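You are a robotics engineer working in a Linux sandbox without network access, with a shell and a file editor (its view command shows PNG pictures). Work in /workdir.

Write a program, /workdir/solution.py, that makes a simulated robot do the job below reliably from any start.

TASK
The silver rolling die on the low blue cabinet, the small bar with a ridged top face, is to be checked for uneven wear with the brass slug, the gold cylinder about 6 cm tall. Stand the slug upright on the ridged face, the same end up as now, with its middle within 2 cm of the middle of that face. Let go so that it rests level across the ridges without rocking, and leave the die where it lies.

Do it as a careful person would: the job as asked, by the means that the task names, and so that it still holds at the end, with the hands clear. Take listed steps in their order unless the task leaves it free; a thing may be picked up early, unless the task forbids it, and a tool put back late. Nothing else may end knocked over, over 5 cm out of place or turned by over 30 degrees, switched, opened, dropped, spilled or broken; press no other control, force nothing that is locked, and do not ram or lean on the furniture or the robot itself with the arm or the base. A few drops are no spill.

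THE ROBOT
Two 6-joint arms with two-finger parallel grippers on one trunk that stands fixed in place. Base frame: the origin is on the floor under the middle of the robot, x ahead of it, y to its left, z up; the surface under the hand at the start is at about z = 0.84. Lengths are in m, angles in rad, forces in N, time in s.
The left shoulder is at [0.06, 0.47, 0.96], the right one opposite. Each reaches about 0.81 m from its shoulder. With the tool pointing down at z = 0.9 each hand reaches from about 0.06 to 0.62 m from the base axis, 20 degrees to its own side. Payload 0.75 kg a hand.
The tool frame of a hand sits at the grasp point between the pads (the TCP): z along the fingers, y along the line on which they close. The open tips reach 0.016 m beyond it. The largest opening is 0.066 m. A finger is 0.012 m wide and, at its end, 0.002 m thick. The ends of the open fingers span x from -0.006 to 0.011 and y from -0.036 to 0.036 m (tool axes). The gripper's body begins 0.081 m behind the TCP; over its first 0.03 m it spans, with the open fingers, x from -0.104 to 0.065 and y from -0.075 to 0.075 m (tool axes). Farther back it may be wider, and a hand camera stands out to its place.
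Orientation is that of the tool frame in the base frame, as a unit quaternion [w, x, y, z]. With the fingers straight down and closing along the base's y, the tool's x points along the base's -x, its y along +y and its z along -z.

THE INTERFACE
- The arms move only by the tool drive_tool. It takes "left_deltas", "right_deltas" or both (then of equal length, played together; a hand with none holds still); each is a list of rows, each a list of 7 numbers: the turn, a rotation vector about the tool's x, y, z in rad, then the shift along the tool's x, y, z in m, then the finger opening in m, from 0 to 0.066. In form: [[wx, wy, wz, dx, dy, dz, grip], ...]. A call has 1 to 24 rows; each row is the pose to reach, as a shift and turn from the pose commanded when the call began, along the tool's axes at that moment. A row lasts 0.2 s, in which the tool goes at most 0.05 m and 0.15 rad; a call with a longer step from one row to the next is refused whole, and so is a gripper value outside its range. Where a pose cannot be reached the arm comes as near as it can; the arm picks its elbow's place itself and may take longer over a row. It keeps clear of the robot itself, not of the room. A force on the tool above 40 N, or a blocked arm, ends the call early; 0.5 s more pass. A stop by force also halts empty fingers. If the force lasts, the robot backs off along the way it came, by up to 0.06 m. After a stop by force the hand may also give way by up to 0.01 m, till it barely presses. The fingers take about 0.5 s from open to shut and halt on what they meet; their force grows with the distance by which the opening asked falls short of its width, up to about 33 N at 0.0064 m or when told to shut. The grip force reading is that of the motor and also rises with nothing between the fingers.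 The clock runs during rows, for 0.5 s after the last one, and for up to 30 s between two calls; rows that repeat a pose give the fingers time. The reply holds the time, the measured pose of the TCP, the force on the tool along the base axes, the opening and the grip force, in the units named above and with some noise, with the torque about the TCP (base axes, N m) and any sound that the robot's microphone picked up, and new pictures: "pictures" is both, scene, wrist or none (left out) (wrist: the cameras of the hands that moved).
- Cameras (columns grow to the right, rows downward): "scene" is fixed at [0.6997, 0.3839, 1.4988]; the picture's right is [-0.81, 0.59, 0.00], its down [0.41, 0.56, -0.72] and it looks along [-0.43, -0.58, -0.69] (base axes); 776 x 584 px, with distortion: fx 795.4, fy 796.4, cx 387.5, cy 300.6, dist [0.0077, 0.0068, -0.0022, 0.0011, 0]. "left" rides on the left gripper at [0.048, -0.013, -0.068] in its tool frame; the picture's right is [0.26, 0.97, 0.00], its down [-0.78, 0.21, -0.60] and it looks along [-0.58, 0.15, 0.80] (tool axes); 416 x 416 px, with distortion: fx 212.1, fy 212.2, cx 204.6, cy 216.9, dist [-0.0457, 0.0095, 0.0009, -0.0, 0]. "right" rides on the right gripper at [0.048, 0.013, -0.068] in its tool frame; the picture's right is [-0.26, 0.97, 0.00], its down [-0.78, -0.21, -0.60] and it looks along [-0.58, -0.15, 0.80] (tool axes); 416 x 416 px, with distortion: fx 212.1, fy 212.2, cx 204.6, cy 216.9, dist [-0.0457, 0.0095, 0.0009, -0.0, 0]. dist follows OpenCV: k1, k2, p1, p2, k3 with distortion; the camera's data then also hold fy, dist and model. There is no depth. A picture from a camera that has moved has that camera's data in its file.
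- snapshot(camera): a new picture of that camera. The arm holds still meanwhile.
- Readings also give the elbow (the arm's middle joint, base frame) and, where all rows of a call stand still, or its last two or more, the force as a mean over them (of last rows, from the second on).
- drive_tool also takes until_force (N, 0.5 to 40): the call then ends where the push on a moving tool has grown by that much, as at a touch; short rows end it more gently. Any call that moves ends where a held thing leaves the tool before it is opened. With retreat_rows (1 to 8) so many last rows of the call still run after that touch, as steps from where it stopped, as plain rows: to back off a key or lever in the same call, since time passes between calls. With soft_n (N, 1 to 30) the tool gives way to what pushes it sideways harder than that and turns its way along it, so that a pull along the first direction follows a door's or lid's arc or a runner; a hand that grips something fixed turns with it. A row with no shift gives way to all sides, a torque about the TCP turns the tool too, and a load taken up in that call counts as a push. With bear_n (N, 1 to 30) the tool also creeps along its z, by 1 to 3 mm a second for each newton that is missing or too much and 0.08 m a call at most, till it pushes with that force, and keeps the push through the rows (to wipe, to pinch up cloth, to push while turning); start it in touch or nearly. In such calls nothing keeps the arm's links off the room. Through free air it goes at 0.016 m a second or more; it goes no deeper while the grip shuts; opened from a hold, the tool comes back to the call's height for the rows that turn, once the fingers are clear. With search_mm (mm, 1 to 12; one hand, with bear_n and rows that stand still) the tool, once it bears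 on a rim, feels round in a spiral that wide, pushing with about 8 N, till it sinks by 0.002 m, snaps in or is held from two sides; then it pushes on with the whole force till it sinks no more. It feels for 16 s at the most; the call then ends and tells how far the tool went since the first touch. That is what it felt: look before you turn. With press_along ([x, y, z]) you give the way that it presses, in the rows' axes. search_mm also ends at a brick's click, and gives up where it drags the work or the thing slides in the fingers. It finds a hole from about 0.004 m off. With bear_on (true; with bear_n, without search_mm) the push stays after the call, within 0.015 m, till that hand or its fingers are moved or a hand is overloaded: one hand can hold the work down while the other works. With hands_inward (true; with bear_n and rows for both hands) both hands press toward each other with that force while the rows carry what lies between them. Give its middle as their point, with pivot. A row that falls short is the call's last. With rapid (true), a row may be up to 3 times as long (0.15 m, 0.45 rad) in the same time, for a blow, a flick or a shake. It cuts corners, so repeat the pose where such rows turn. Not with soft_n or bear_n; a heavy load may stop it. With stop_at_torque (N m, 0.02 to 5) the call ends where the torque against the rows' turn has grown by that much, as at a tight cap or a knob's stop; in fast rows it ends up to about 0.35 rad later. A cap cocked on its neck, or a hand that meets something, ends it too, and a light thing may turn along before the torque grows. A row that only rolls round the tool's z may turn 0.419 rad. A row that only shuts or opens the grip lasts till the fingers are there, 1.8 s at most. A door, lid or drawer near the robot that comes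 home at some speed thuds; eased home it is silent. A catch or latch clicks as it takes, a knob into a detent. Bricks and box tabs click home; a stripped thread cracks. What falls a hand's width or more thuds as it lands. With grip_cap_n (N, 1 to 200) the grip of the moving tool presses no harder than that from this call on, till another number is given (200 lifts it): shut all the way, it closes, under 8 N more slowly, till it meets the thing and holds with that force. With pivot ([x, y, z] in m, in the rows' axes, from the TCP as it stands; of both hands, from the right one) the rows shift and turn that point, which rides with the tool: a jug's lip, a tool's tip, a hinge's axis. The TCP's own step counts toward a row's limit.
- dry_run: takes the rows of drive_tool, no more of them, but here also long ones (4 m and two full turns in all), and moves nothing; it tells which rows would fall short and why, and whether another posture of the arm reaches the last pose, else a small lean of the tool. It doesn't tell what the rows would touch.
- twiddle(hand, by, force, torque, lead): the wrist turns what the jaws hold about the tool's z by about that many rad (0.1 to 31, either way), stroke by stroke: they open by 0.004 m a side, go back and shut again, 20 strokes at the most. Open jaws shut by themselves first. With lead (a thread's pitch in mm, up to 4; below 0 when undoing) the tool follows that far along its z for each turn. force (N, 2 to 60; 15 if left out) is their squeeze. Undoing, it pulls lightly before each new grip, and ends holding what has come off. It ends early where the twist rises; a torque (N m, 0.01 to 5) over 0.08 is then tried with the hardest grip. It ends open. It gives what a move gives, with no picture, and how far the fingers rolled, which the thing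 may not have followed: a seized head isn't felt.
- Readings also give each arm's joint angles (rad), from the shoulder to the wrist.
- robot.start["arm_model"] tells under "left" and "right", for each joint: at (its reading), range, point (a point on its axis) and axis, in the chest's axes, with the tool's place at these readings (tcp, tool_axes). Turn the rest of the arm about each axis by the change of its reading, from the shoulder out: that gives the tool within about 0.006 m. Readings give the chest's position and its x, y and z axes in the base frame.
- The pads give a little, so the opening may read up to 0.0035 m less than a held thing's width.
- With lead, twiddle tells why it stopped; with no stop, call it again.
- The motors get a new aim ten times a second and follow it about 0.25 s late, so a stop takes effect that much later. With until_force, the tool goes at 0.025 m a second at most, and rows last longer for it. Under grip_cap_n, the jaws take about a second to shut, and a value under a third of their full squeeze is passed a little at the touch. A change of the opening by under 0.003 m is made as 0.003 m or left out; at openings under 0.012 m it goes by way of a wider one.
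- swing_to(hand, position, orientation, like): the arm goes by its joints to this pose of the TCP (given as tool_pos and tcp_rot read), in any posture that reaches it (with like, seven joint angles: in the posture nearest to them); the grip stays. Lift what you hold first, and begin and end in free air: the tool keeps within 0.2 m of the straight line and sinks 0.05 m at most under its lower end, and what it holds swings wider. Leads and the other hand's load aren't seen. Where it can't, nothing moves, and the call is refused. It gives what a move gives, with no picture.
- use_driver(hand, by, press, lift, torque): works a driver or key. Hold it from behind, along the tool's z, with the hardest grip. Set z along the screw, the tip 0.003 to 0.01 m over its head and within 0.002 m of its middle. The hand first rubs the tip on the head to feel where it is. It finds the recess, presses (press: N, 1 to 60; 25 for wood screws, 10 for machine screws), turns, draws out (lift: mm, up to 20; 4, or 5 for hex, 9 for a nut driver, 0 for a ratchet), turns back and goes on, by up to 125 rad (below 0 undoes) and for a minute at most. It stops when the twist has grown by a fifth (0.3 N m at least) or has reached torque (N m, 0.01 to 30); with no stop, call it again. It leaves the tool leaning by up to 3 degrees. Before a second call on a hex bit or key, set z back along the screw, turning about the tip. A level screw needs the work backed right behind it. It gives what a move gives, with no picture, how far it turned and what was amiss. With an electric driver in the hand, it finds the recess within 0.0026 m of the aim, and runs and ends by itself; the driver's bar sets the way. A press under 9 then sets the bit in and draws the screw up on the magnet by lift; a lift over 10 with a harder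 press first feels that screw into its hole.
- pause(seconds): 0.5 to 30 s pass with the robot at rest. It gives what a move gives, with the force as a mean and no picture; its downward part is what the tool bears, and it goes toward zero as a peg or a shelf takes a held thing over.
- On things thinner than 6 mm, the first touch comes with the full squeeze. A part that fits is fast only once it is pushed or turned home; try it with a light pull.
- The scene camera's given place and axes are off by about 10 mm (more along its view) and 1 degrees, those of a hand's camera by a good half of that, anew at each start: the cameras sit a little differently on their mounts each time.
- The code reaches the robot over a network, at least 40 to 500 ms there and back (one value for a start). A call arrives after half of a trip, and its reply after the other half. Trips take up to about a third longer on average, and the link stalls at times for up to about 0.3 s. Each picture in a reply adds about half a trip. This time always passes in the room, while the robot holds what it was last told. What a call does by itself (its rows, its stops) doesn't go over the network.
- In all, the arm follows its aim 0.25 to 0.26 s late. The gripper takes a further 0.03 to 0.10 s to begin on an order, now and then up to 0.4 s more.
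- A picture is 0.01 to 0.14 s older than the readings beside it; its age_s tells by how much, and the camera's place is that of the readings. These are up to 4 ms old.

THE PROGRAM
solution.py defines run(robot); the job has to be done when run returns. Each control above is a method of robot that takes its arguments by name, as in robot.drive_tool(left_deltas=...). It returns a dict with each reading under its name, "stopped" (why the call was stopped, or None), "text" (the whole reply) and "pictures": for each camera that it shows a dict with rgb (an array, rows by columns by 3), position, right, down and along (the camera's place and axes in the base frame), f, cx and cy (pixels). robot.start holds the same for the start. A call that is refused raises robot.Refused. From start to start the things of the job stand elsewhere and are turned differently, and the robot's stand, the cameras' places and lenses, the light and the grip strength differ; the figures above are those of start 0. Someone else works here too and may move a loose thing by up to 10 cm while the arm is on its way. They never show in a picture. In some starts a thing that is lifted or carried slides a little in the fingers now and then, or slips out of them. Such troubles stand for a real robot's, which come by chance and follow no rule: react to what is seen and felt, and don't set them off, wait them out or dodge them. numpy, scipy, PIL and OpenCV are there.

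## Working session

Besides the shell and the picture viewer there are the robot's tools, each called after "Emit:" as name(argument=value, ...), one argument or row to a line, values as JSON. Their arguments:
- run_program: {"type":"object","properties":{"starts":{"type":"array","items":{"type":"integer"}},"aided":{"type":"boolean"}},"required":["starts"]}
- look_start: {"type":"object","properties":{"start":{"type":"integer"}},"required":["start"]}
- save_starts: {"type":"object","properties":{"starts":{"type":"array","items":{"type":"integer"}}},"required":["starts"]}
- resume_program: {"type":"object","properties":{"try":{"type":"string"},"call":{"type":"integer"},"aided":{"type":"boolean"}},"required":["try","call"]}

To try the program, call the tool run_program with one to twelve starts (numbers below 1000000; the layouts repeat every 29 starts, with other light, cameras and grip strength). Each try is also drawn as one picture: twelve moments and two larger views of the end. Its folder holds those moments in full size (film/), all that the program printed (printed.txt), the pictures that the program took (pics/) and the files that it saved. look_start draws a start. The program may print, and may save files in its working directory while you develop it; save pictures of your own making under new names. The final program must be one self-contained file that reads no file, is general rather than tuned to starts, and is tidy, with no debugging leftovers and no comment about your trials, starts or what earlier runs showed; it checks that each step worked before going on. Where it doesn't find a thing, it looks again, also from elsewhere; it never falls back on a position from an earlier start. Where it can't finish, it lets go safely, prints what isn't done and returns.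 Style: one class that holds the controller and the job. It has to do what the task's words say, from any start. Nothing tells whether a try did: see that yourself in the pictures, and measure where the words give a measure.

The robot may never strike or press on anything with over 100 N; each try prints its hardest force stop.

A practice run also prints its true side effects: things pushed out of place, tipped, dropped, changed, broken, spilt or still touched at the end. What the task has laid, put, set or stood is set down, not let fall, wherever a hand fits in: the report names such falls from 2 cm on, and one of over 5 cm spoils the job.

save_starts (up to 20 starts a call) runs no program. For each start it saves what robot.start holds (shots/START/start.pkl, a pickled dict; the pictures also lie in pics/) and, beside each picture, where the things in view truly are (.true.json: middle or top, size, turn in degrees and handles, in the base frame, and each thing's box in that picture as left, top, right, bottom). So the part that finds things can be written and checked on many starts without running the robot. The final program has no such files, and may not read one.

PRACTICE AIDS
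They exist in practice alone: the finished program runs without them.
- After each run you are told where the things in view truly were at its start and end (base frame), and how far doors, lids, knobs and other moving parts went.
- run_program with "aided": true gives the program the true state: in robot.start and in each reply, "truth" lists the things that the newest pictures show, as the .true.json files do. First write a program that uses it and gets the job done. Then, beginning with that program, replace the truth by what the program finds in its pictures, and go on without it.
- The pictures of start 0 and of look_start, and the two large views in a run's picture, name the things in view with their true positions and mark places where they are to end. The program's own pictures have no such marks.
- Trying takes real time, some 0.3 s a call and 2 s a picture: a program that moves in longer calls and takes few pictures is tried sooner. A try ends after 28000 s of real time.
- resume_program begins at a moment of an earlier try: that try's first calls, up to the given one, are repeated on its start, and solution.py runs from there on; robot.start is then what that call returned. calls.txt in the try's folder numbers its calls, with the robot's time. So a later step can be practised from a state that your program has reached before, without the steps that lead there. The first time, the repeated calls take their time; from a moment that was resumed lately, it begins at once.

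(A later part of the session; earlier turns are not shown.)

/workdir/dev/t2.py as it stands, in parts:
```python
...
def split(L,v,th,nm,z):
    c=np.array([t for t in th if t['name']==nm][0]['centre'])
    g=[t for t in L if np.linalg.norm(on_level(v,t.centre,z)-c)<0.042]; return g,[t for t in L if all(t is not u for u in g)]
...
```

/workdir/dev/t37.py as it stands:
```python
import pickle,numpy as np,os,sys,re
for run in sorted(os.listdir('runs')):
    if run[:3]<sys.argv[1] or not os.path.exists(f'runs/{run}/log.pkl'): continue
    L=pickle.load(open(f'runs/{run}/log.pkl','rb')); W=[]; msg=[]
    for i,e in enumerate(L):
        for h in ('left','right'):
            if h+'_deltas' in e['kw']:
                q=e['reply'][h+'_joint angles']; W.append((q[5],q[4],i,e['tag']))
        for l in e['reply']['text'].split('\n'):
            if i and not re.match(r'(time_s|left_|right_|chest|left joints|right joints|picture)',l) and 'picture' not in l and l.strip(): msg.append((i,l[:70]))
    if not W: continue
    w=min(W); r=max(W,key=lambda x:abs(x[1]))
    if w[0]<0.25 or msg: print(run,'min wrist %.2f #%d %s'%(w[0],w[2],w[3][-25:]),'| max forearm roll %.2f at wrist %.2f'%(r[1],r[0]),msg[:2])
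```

Emit:
run_program(
  starts=[514461,710387,84104,913940,502309,127565,327118,244152,735588,920464,497616,752640],
)

```text
start 514461: the program ran to its end; ended at 50 s after 29 calls; force stops 0; side effects: none; picture: runs/020_start514461/film.png
truly, at the start (base frame, m): brass slug middle [0.608, -0.041, 0.87], turned 145.0 degrees; rolling die middle [0.354, -0.061, 0.851], turned -68.0 degrees; steel plate middle [0.326, -0.225, 0.847], turned -86.0 degrees; steel plate middle [0.487, -0.223, 0.847], turned -84.0 degrees; M10 screw blank middle [0.385, -0.427, 0.868], turned -90.0 degrees; M10 screw blank middle [0.385, -0.483, 0.868], turned -90.0 degrees; parts bin middle [0.46, -0.455, 0.877], turned -90.0 degrees; M10 screw blank middle [0.46, -0.483, 0.868], turned -90.0 degrees
truly, at the end (base frame, m): brass slug middle [0.354, -0.059, 0.892], turned 160.0 degrees; rolling die middle [0.354, -0.061, 0.851], turned -68.0 degrees; steel plate middle [0.326, -0.225, 0.847], turned -86.0 degrees; steel plate middle [0.487, -0.223, 0.847], turned -84.0 degrees; parts bin middle [0.46, -0.455, 0.877], turned -90.0 degrees; roller cabinet dies drawer middle [0.468, -0.303, 0.69], slid to 0.0 (shut 0.0, open 0.36)
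truly, parts that move: roller cabinet dies drawer slides from 0 (shut) to 360 (open) mm: 0 at the start, 0 to 0 on the way, 0 at the end; roller cabinet keys drawer slides from 0 (shut) to 360 (open) mm: 0 at the start, 0 to 0 on the way, 0 at the end
Done: the slug stands on the die, 3 mm from the middle of its face.

start 710387: the program ran to its end; ended at 86 s after 52 calls; force stops 0; side effects: none; picture: runs/020_start710387/film.png
truly, at the start (base frame, m): brass slug middle [0.634, -0.057, 0.87], turned 7.0 degrees; rolling die middle [0.602, 0.056, 0.851], turned 42.0 degrees; M10 screw blank middle [0.385, -0.377, 0.868], turned -90.0 degrees; steel plate middle [0.549, -0.175, 0.847], turned -86.0 degrees; M10 screw blank middle [0.46, -0.377, 0.868], turned -90.0 degrees; M10 screw blank middle [0.385, -0.433, 0.868], turned -90.0 degrees; parts bin middle [0.46, -0.405, 0.877], turned -90.0 degrees; roller cabinet dies drawer middle [0.468, -0.252, 0.69], slid to 0.0 (shut 0.0, open 0.36)
truly, at the end (base frame, m): brass slug middle [0.606, 0.055, 0.892], turned 28.0 degrees; rolling die middle [0.602, 0.056, 0.851], turned 42.0 degrees; M10 screw blank middle [0.385, -0.433, 0.868], turned -90.0 degrees; M10 screw blank middle [0.385, -0.377, 0.868], turned -90.0 degrees; M10 screw blank middle [0.46, -0.433, 0.868], turned -90.0 degrees; parts bin middle [0.46, -0.405, 0.877], turned -90.0 degrees; M10 screw blank middle [0.46, -0.377, 0.868], turned -90.0 degrees; M10 screw blank middle [0.535, -0.433, 0.868], turned -90.0 degrees; steel plate middle [0.549, -0.175, 0.847], turned -86.0 degrees; M10 screw blank middle [0.535, -0.377, 0.868], turned -90.0 degrees; steel plate middle [0.71, -0.173, 0.847], turned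 -84.0 degrees
truly, parts that move: roller cabinet dies drawer slides from 0 (shut) to 360 (open) mm: 0 at the start, 0 to 0 on the way, 0 at the end; roller cabinet keys drawer slides from 0 (shut) to 360 (open) mm: 0 at the start, 0 to 0 on the way, 0 at the end
Done: the slug stands on the die, 5 mm from the middle of its face.

start 84104: the program ran to its end; ended at 83 s after 51 calls; force stops 0; side effects: none; picture: runs/020_start84104/film.png
truly, at the start (base frame, m): brass slug middle [0.644, 0.06, 0.87], turned -7.0 degrees; rolling die middle [0.537, -0.034, 0.851], turned 60.0 degrees; steel plate middle [0.505, -0.225, 0.847], turned -86.0 degrees; M10 screw blank middle [0.335, -0.427, 0.868], turned -90.0 degrees; parts bin middle [0.41, -0.455, 0.877], turned -90.0 degrees; M10 screw blank middle [0.335, -0.483, 0.868], turned -90.0 degrees
truly, at the end (base frame, m): brass slug middle [0.542, -0.028, 0.892], turned -33.0 degrees; rolling die middle [0.537, -0.034, 0.851], turned 60.0 degrees; steel plate middle [0.505, -0.225, 0.847], turned -86.0 degrees; steel plate middle [0.666, -0.223, 0.847], turned -84.0 degrees; parts bin middle [0.41, -0.455, 0.877], turned -90.0 degrees
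truly, parts that move: roller cabinet dies drawer slides from 0 (shut) to 360 (open) mm: 0 at the start, 0 to 0 on the way, 0 at the end; roller cabinet keys drawer slides from 0 (shut) to 360 (open) mm: 0 at the start, 0 to 0 on the way, 0 at the end
Done: the slug stands on the die, 10 mm from the middle of its face.

start 913940: the program ran to its end; ended at 59 s after 28 calls; force stops 0; side effects: none; picture: runs/020_start913940/film.png
truly, at the start (base frame, m): brass slug middle [0.695, -0.132, 0.87], turned -125.0 degrees; rolling die middle [0.474, -0.034, 0.851], turned -175.0 degrees; steel plate middle [0.508, -0.225, 0.847], turned -86.0 degrees; M10 screw blank middle [0.385, -0.427, 0.868], turned -90.0 degrees; parts bin middle [0.46, -0.455, 0.877], turned -90.0 degrees; M10 screw blank middle [0.385, -0.483, 0.868], turned -90.0 degrees; M10 screw blank middle [0.535, -0.427, 0.868], turned -90.0 degrees; M10 screw blank middle [0.46, -0.483, 0.868], turned -90.0 degrees; steel plate middle [0.669, -0.223, 0.847], turned -84.0 degrees; M10 screw blank middle [0.535, -0.483, 0.868], turned -90.0 degrees; roller cabinet dies drawer middle [0.468, -0.303, 0.69], slid to 0.0 (shut 0.0, open 0.36)
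truly, at the end (base frame, m): brass slug middle [0.468, -0.034, 0.892], turned -106.0 degrees; rolling die middle [0.474, -0.034, 0.851], turned -175.0 degrees; steel plate middle [0.508, -0.225, 0.847], turned -86.0 degrees; steel plate middle [0.669, -0.223, 0.847], turned -84.0 degrees; M10 screw blank middle [0.535, -0.427, 0.868], turned -90.0 degrees; parts bin middle [0.46, -0.455, 0.877], turned -90.0 degrees; M10 screw blank middle [0.385, -0.483, 0.868], turned -90.0 degrees; M10 screw blank middle [0.46, -0.483, 0.868], turned -90.0 degrees; M10 screw blank middle [0.535, -0.483, 0.868], turned -90.0 degrees
truly, parts that move: roller cabinet dies drawer slides from 0 (shut) to 360 (open) mm: 0 at the start, 0 to 0 on the way, 0 at the end
Done: the slug stands on the die, 5 mm from the middle of its face.

start 502309: the program ran to its end; ended at 49 s after 32 calls; force stops 0; side effects: none; picture: runs/020_start502309/film.png
truly, at the start (base frame, m): brass slug middle [0.58, 0.033, 0.87], turned 121.0 degrees; rolling die middle [0.406, -0.091, 0.851], turned -80.0 degrees; steel plate middle [0.326, -0.175, 0.847], turned -86.0 degrees; steel plate middle [0.487, -0.173, 0.847], turned -84.0 degrees; M10 screw blank middle [0.385, -0.377, 0.868], turned -90.0 degrees; parts bin middle [0.46, -0.405, 0.877], turned -90.0 degrees; M10 screw blank middle [0.385, -0.433, 0.868], turned -90.0 degrees; M10 screw blank middle [0.46, -0.433, 0.868], turned -90.0 degrees; M10 screw blank middle [0.535, -0.433, 0.868], turned -90.0 degrees; roller cabinet dies drawer middle [0.468, -0.253, 0.69], slid to 0.0 (shut 0.0, open 0.36)
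truly, at the end (base frame, m): brass slug middle [0.413, -0.092, 0.892], turned 104.0 degrees; rolling die middle [0.406, -0.091, 0.851], turned -80.0 degrees; steel plate middle [0.326, -0.175, 0.847], turned -86.0 degrees; M10 screw blank middle [0.385, -0.433, 0.868], turned -90.0 degrees; steel plate middle [0.487, -0.173, 0.847], turned -84.0 degrees; M10 screw blank middle [0.385, -0.377, 0.868], turned -90.0 degrees; M10 screw blank middle [0.46, -0.433, 0.868], turned -90.0 degrees; parts bin middle [0.46, -0.405, 0.877], turned -90.0 degrees; M10 screw blank middle [0.46, -0.377, 0.868], turned -90.0 degrees; M10 screw blank middle [0.535, -0.433, 0.868], turned -90.0 degrees; M10 screw blank middle [0.535, -0.377, 0.868], turned -90.0 degrees; roller cabinet dies drawer middle [0.468, -0.253, 0.69], slid to 0.0 (shut 0.0, open 0.36)
truly, parts that move: roller cabinet dies drawer slides from 0 (shut) to 360 (open) mm: 0 at the start, 0 to 0 on the way, 0 at the end
Done: the slug stands on the die, 8 mm from the middle of its face.

start 127565: the program ran to its end; ended at 43 s after 29 calls; force stops 0; side effects: none; picture: runs/020_start127565/film.png
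truly, at the start (base frame, m): brass slug middle [0.569, -0.008, 0.87], turned -97.0 degrees; rolling die middle [0.492, -0.082, 0.851], turned 79.0 degrees; steel plate middle [0.413, -0.204, 0.847], turned -86.0 degrees; steel plate middle [0.574, -0.202, 0.847], turned -84.0 degrees; M10 screw blank middle [0.385, -0.477, 0.868], turned -90.0 degrees; M10 screw blank middle [0.46, -0.477, 0.868], turned -90.0 degrees; parts bin middle [0.46, -0.505, 0.877], turned -90.0 degrees; M10 screw blank middle [0.535, -0.477, 0.868], turned -90.0 degrees; M10 screw blank middle [0.385, -0.533, 0.868], turned -90.0 degrees; M10 screw blank middle [0.46, -0.533, 0.868], turned -90.0 degrees; roller cabinet dies drawer middle [0.468, -0.352, 0.69], slid to 0.0 (shut 0.0, open 0.36); M10 screw blank middle [0.535, -0.533, 0.868], turned -90.0 degrees
truly, at the end (base frame, m): brass slug middle [0.497, -0.08, 0.892], turned -97.0 degrees; rolling die middle [0.492, -0.082, 0.851], turned 79.0 degrees; steel plate middle [0.413, -0.204, 0.847], turned -86.0 degrees; steel plate middle [0.574, -0.202, 0.847], turned -84.0 degrees; M10 screw blank middle [0.385, -0.477, 0.868], turned -90.0 degrees; M10 screw blank middle [0.46, -0.477, 0.868], turned -90.0 degrees; M10 screw blank middle [0.535, -0.477, 0.868], turned -90.0 degrees; parts bin middle [0.46, -0.505, 0.877], turned -90.0 degrees; M10 screw blank middle [0.385, -0.533, 0.868], turned -90.0 degrees; M10 screw blank middle [0.46, -0.533, 0.868], turned -90.0 degrees; M10 screw blank middle [0.535, -0.533, 0.868], turned -90.0 degrees
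truly, parts that move: roller cabinet dies drawer slides from 0 (shut) to 360 (open) mm: 0 at the start, 0 to 0 on the way, 0 at the end
Done: the slug stands on the die, 7 mm from the middle of its face.

start 327118: the program ran to its end; ended at 42 s after 29 calls; force stops 0; side effects: none; picture: runs/020_start327118/film.png
truly, at the start (base frame, m): brass slug middle [0.615, -0.116, 0.87], turned -107.0 degrees; rolling die middle [0.48, -0.104, 0.851], turned -56.0 degrees; steel plate middle [0.524, -0.275, 0.847], turned -86.0 degrees; M10 screw blank middle [0.385, -0.477, 0.868], turned -90.0 degrees; M10 screw blank middle [0.46, -0.477, 0.868], turned -90.0 degrees; M10 screw blank middle [0.385, -0.533, 0.868], turned -90.0 degrees; parts bin middle [0.46, -0.505, 0.877], turned -90.0 degrees
truly, at the end (base frame, m): brass slug middle [0.479, -0.102, 0.892], turned -96.0 degrees; rolling die middle [0.48, -0.104, 0.851], turned -56.0 degrees; steel plate middle [0.524, -0.275, 0.847], turned -86.0 degrees; M10 screw blank middle [0.385, -0.477, 0.868], turned -90.0 degrees; steel plate middle [0.685, -0.273, 0.847], turned -84.0 degrees; M10 screw blank middle [0.46, -0.477, 0.868], turned -90.0 degrees; roller cabinet dies drawer middle [0.468, -0.353, 0.69], slid to 0.0 (shut 0.0, open 0.36); M10 screw blank middle [0.535, -0.477, 0.868], turned -90.0 degrees; parts bin middle [0.46, -0.505, 0.877], turned -90.0 degrees; M10 screw blank middle [0.385, -0.533, 0.868], turned -90.0 degrees; M10 screw blank middle [0.46, -0.533, 0.868], turned -90.0 degrees; M10 screw blank middle [0.535, -0.533, 0.868], turned -90.0 degrees
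truly, parts that move: roller cabinet dies drawer slides from 0 (shut) to 360 (open) mm: 0 at the start, 0 to 0 on the way, 0 at the end; roller cabinet keys drawer slides from 0 (shut) to 360 (open) mm: 0 at the start, 0 to 0 on the way, 0 at the end
Done: the slug stands on the die, 3 mm from the middle of its face.

start 244152: the program ran to its end; ended at 51 s after 29 calls; force stops 0; side effects: none; picture: runs/020_start244152/film.png
truly, at the start (base frame, m): brass slug middle [0.608, -0.041, 0.87], turned 145.0 degrees; rolling die middle [0.354, -0.061, 0.851], turned -68.0 degrees; steel plate middle [0.326, -0.225, 0.847], turned -86.0 degrees; steel plate middle [0.487, -0.223, 0.847], turned -84.0 degrees; M10 screw blank middle [0.385, -0.427, 0.868], turned -90.0 degrees; M10 screw blank middle [0.46, -0.427, 0.868], turned -90.0 degrees; parts bin middle [0.46, -0.455, 0.877], turned -90.0 degrees; M10 screw blank middle [0.385, -0.483, 0.868], turned -90.0 degrees; M10 screw blank middle [0.46, -0.483, 0.868], turned -90.0 degrees; roller cabinet dies drawer middle [0.468, -0.303, 0.69], slid to 0.0 (shut 0.0, open 0.36)
truly, at the end (base frame, m): brass slug middle [0.356, -0.059, 0.892], turned 160.0 degrees; rolling die middle [0.354, -0.061, 0.851], turned -68.0 degrees; steel plate middle [0.326, -0.225, 0.847], turned -86.0 degrees; steel plate middle [0.487, -0.223, 0.847], turned -84.0 degrees; M10 screw blank middle [0.385, -0.427, 0.868], turned -90.0 degrees; M10 screw blank middle [0.46, -0.427, 0.868], turned -90.0 degrees; parts bin middle [0.46, -0.455, 0.877], turned -90.0 degrees; M10 screw blank middle [0.385, -0.483, 0.868], turned -90.0 degrees; roller cabinet dies drawer middle [0.468, -0.303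, 0.69], slid to 0.0 (shut 0.0, open 0.36)
truly, parts that move: roller cabinet dies drawer slides from 0 (shut) to 360 (open) mm: 0 at the start, 0 to 0 on the way, 0 at the end; roller cabinet keys drawer slides from 0 (shut) to 360 (open) mm: 0 at the start, 0 to 0 on the way, 0 at the end
Done: the slug stands on the die, 5 mm from the middle of its face.

start 735588: the program ran to its end; ended at 85 s after 53 calls; force stops 0; side effects: none; picture: runs/020_start735588/film.png
truly, at the start (base frame, m): brass slug middle [0.634, -0.057, 0.87], turned 7.0 degrees; rolling die middle [0.602, 0.056, 0.851], turned 42.0 degrees; M10 screw blank middle [0.385, -0.377, 0.868], turned -90.0 degrees; steel plate middle [0.549, -0.175, 0.847], turned -86.0 degrees; parts bin middle [0.46, -0.405, 0.877], turned -90.0 degrees; M10 screw blank middle [0.385, -0.433, 0.868], turned -90.0 degrees; roller cabinet dies drawer middle [0.468, -0.252, 0.69], slid to 0.0 (shut 0.0, open 0.36); steel plate middle [0.71, -0.173, 0.847], turned -84.0 degrees
truly, at the end (base frame, m): brass slug middle [0.607, 0.055, 0.892], turned 30.0 degrees; rolling die middle [0.602, 0.056, 0.851], turned 42.0 degrees; M10 screw blank middle [0.385, -0.433, 0.868], turned -90.0 degrees; M10 screw blank middle [0.385, -0.377, 0.868], turned -90.0 degrees; M10 screw blank middle [0.46, -0.433, 0.868], turned -90.0 degrees; parts bin middle [0.46, -0.405, 0.877], turned -90.0 degrees; M10 screw blank middle [0.46, -0.377, 0.868], turned -90.0 degrees; steel plate middle [0.549, -0.175, 0.847], turned -86.0 degrees; M10 screw blank middle [0.535, -0.433, 0.868], turned -90.0 degrees; M10 screw blank middle [0.535, -0.377, 0.868], turned -90.0 degrees; steel plate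 middle [0.71, -0.173, 0.847], turned -84.0 degrees
truly, parts that move: roller cabinet dies drawer slides from 0 (shut) to 360 (open) mm: 0 at the start, 0 to 0 on the way, 0 at the end; roller cabinet keys drawer slides from 0 (shut) to 360 (open) mm: 0 at the start, 0 to 0 on the way, 0 at the end
Done: the slug stands on the die, 6 mm from the middle of its face.

start 920464: the program ran to its end; ended at 46 s after 31 calls; force stops 0; side effects: none; picture: runs/020_start920464/film.png
truly, at the start (base frame, m): brass slug middle [0.644, 0.06, 0.87], turned -7.0 degrees; rolling die middle [0.537, -0.034, 0.851], turned 60.0 degrees; steel plate middle [0.505, -0.225, 0.847], turned -86.0 degrees; M10 screw blank middle [0.335, -0.427, 0.868], turned -90.0 degrees; M10 screw blank middle [0.41, -0.427, 0.868], turned -90.0 degrees; M10 screw blank middle [0.485, -0.427, 0.868], turned -90.0 degrees; parts bin middle [0.41, -0.455, 0.877], turned -90.0 degrees; steel plate middle [0.666, -0.223, 0.847], turned -84.0 degrees; M10 screw blank middle [0.335, -0.483, 0.868], turned -90.0 degrees; roller cabinet dies drawer middle [0.418, -0.303, 0.69], slid to 0.0 (shut 0.0, open 0.36); M10 screw blank middle [0.41, -0.483, 0.868], turned -90.0 degrees; M10 screw blank middle [0.485, -0.483, 0.868], turned -90.0 degrees
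truly, at the end (base frame, m): brass slug middle [0.54, -0.034, 0.892], turned -20.0 degrees; rolling die middle [0.537, -0.034, 0.851], turned 60.0 degrees; M10 screw blank middle [0.335, -0.483, 0.868], turned -90.0 degrees; M10 screw blank middle [0.335, -0.427, 0.868], turned -90.0 degrees; parts bin middle [0.41, -0.455, 0.877], turned -90.0 degrees; M10 screw blank middle [0.41, -0.483, 0.868], turned -90.0 degrees; M10 screw blank middle [0.41, -0.427, 0.868], turned -90.0 degrees; M10 screw blank middle [0.485, -0.483, 0.868], turned -90.0 degrees; M10 screw blank middle [0.485, -0.427, 0.868], turned -90.0 degrees; steel plate middle [0.505, -0.225, 0.847], turned -86.0 degrees; steel plate middle [0.666, -0.223, 0.847], turned -84.0 degrees
truly, parts that move: roller cabinet dies drawer slides from 0 (shut) to 360 (open) mm: 0 at the start, 0 to 0 on the way, 0 at the end
Done: the slug stands on the die, 4 mm from the middle of its face.

start 497616: the program ran to its end; ended at 49 s after 28 calls; force stops 0; side effects: none; picture: runs/020_start497616/film.png
truly, at the start (base frame, m): brass slug middle [0.695, -0.132, 0.87], turned -125.0 degrees; rolling die middle [0.474, -0.034, 0.851], turned -175.0 degrees; steel plate middle [0.508, -0.225, 0.847], turned -86.0 degrees; M10 screw blank middle [0.385, -0.427, 0.868], turned -90.0 degrees; M10 screw blank middle [0.46, -0.427, 0.868], turned -90.0 degrees; parts bin middle [0.46, -0.455, 0.877], turned -90.0 degrees; M10 screw blank middle [0.385, -0.483, 0.868], turned -90.0 degrees; M10 screw blank middle [0.535, -0.427, 0.868], turned -90.0 degrees; M10 screw blank middle [0.46, -0.483, 0.868], turned -90.0 degrees; steel plate middle [0.669, -0.223, 0.847], turned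 -84.0 degrees
truly, at the end (base frame, m): brass slug middle [0.468, -0.035, 0.892], turned -106.0 degrees; rolling die middle [0.474, -0.034, 0.851], turned -175.0 degrees; steel plate middle [0.508, -0.225, 0.847], turned -86.0 degrees; steel plate middle [0.669, -0.223, 0.847], turned -84.0 degrees; M10 screw blank middle [0.385, -0.427, 0.868], turned -90.0 degrees; M10 screw blank middle [0.46, -0.427, 0.868], turned -90.0 degrees; roller cabinet dies drawer middle [0.468, -0.303, 0.69], slid to 0.0 (shut 0.0, open 0.36); M10 screw blank middle [0.535, -0.427, 0.868], turned -90.0 degrees; parts bin middle [0.46, -0.455, 0.877], turned -90.0 degrees; M10 screw blank middle [0.385, -0.483, 0.868], turned -90.0 degrees; M10 screw blank middle [0.46, -0.483, 0.868], turned -90.0 degrees; M10 screw blank middle [0.535, -0.483, 0.868], turned -90.0 degrees
truly, parts that move: roller cabinet dies drawer slides from 0 (shut) to 360 (open) mm: 0 at the start, 0 to 0 on the way, 0 at the end; roller cabinet keys drawer slides from 0 (shut) to 360 (open) mm: 0 at the start, 0 to 0 on the way, 0 at the end
Done: the slug stands on the die, 5 mm from the middle of its face.

start 752640: the program ran to its end; ended at 86 s after 52 calls; force stops 0; side effects: none; picture: runs/020_start752640/film.png
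truly, at the start (base frame, m): brass slug middle [0.634, -0.057, 0.87], turned 7.0 degrees; rolling die middle [0.602, 0.056, 0.851], turned 42.0 degrees; M10 screw blank middle [0.385, -0.377, 0.868], turned -90.0 degrees; steel plate middle [0.549, -0.175, 0.847], turned -86.0 degrees; M10 screw blank middle [0.46, -0.377, 0.868], turned -90.0 degrees; M10 screw blank middle [0.385, -0.433, 0.868], turned -90.0 degrees; parts bin middle [0.46, -0.405, 0.877], turned -90.0 degrees; M10 screw blank middle [0.46, -0.433, 0.868], turned -90.0 degrees; M10 screw blank middle [0.535, -0.377, 0.868], turned -90.0 degrees
truly, at the end (base frame, m): brass slug middle [0.607, 0.055, 0.892], turned 37.0 degrees; rolling die middle [0.602, 0.056, 0.851], turned 42.0 degrees; M10 screw blank middle [0.385, -0.433, 0.868], turned -90.0 degrees; M10 screw blank middle [0.385, -0.377, 0.868], turned -90.0 degrees; M10 screw blank middle [0.46, -0.433, 0.868], turned -90.0 degrees; parts bin middle [0.46, -0.405, 0.877], turned -90.0 degrees; M10 screw blank middle [0.46, -0.377, 0.868], turned -90.0 degrees; steel plate middle [0.549, -0.175, 0.847], turned -86.0 degrees; M10 screw blank middle [0.535, -0.433, 0.868], turned -90.0 degrees; M10 screw blank middle [0.535, -0.377, 0.868], turned -90.0 degrees; steel plate middle [0.71, -0.173, 0.847], turned -84.0 degrees
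truly, parts that move: roller cabinet dies drawer slides from 0 (shut) to 360 (open) mm: 0 at the start, 0 to 0 on the way, 0 at the end; roller cabinet keys drawer slides from 0 (shut) to 360 (open) mm: 0 at the start, 0 to 0 on the way, 0 at the end
Done: the slug stands on the die, 5 mm from the middle of its face.
```

```bash
cd /workdir && python dev/t37.py 020
```

```text
020_start127565 min wrist 0.13 #25 let_go.set_grip | max forearm roll 0.04 at wrist 0.17 []
020_start244152 min wrist -0.17 #16 entre_over_die.carry.move | max forearm roll -0.05 at wrist -0.10 []
020_start327118 min wrist 0.20 #24 let_go | max forearm roll 0.04 at wrist 0.21 []
020_start497616 min wrist -0.14 #24 let_go.set_grip | max forearm roll 0.07 at wrist 0.10 []
020_start514461 min wrist -0.20 #24 let_go | max forearm roll -0.04 at wrist 0.10 []
020_start710387 min wrist -0.07 #21 _on_table.let_go.set_grip | max forearm roll -0.03 at wrist 0.06 []
020_start735588 min wrist -0.09 #19 _on_table.let_go.set_grip | max forearm roll 0.06 at wrist 0.05 []
020_start752640 min wrist -0.29 #20 put_on_table.let_go | max forearm roll 0.13 at wrist 0.04 []
020_start84104 min wrist 0.02 #12 lift.draw_in | max forearm roll -0.09 at wrist 0.09 []
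020_start913940 min wrist -0.14 #24 let_go.set_grip | max forearm roll -0.04 at wrist 0.04 []
020_start920464 min wrist 0.01 #16 lift.draw_in.watch_slug | max forearm roll -0.06 at wrist 0.01 []
```

```bash
cd /workdir && cat > dev/t39.py <<'EOF'
import pickle,numpy as np,os,sys
R=[]
for run in sorted(os.listdir('runs')):
    if run[:3] not in sys.argv[1].split(','): continue
    L=pickle.load(open(f'runs/{run}/log.pkl','rb')); row={}
    for e in L[1:]:
        T={t['name']:np.array(t['centre']) for t in e['reply'].get('truth',[])}
        k={'centre_over_die.watch_slug':0,'watch_slug':1,'look_at':2}.get(e['tag'])
        if k is None or 'brass slug' not in T or 'rolling die' not in T: continue
        sh=np.array([0.06,0.47 if 'left_deltas' in e['kw'] else -0.47]); u=T['rolling die'][:2]-sh; r=np.linalg.norm(u); u/=r
        d=(T['brass slug']-T['rolling die'])[:2]; row[k]=[d@u*1e3,(u[0]*d[1]-u[1]*d[0])*1e3*np.sign(-sh[1])]
    if len(row)==3: R.append([r*1e3]+row[0]+row[1]+row[2]); print(run[4:].ljust(12),np.round(R[-1]).astype(int))
print(np.mean(R,0).round(1),np.std(R,0).round(1))
EOF
python dev/t39.py 017,018,019
```

```text
start105     [498   1  -1   3   1   4   2]
start111     [500   1  -1   3  -1   2  -1]
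start116     [659   3  -3   7  -6   5  -5]
start120     [646   1  -1   2   2   2   2]
start120945  [597   2  -1   4  -2   4  -2]
start121     [601  -1   3   3   3   3   3]
start23      [581  -1   1   4  -3   4  -3]
start7777    [601   0   1   1   1   1   1]
start118     [590   1   1   4   3   5   4]
start119     [682   0   1   2  -2   2  -2]
start13      [516  -1  -1   5  -1   6  -1]
start149     [646  -1  -2   3   4   3   4]
start178     [694   1   0   1  -4   2  -4]
start37      [516   1  -1   5   0   5   0]
start582113  [589  -2   0   2  -2   2  -2]
start7777    [601 -10   6  -5   4  -4   4]
start117     [504  -1   1   2  -1   2  -1]
start119     [682   1   3   5  -2   5  -3]
start120     [646   3   0   5   2   5   2]
start3       [682  -2   1   2  -3   5  -2]
start32      [682  -2   3   2  -1   3  -2]
start731004  [504   0  -2   0   1   0   1]
[ 6.007e+02 -3.000e-01  4.000e-01  2.700e+00 -3.000e-01  3.000e+00
 -2.000e-01] [67.3  2.5  2.   2.3  2.6  2.2  2.6]
```

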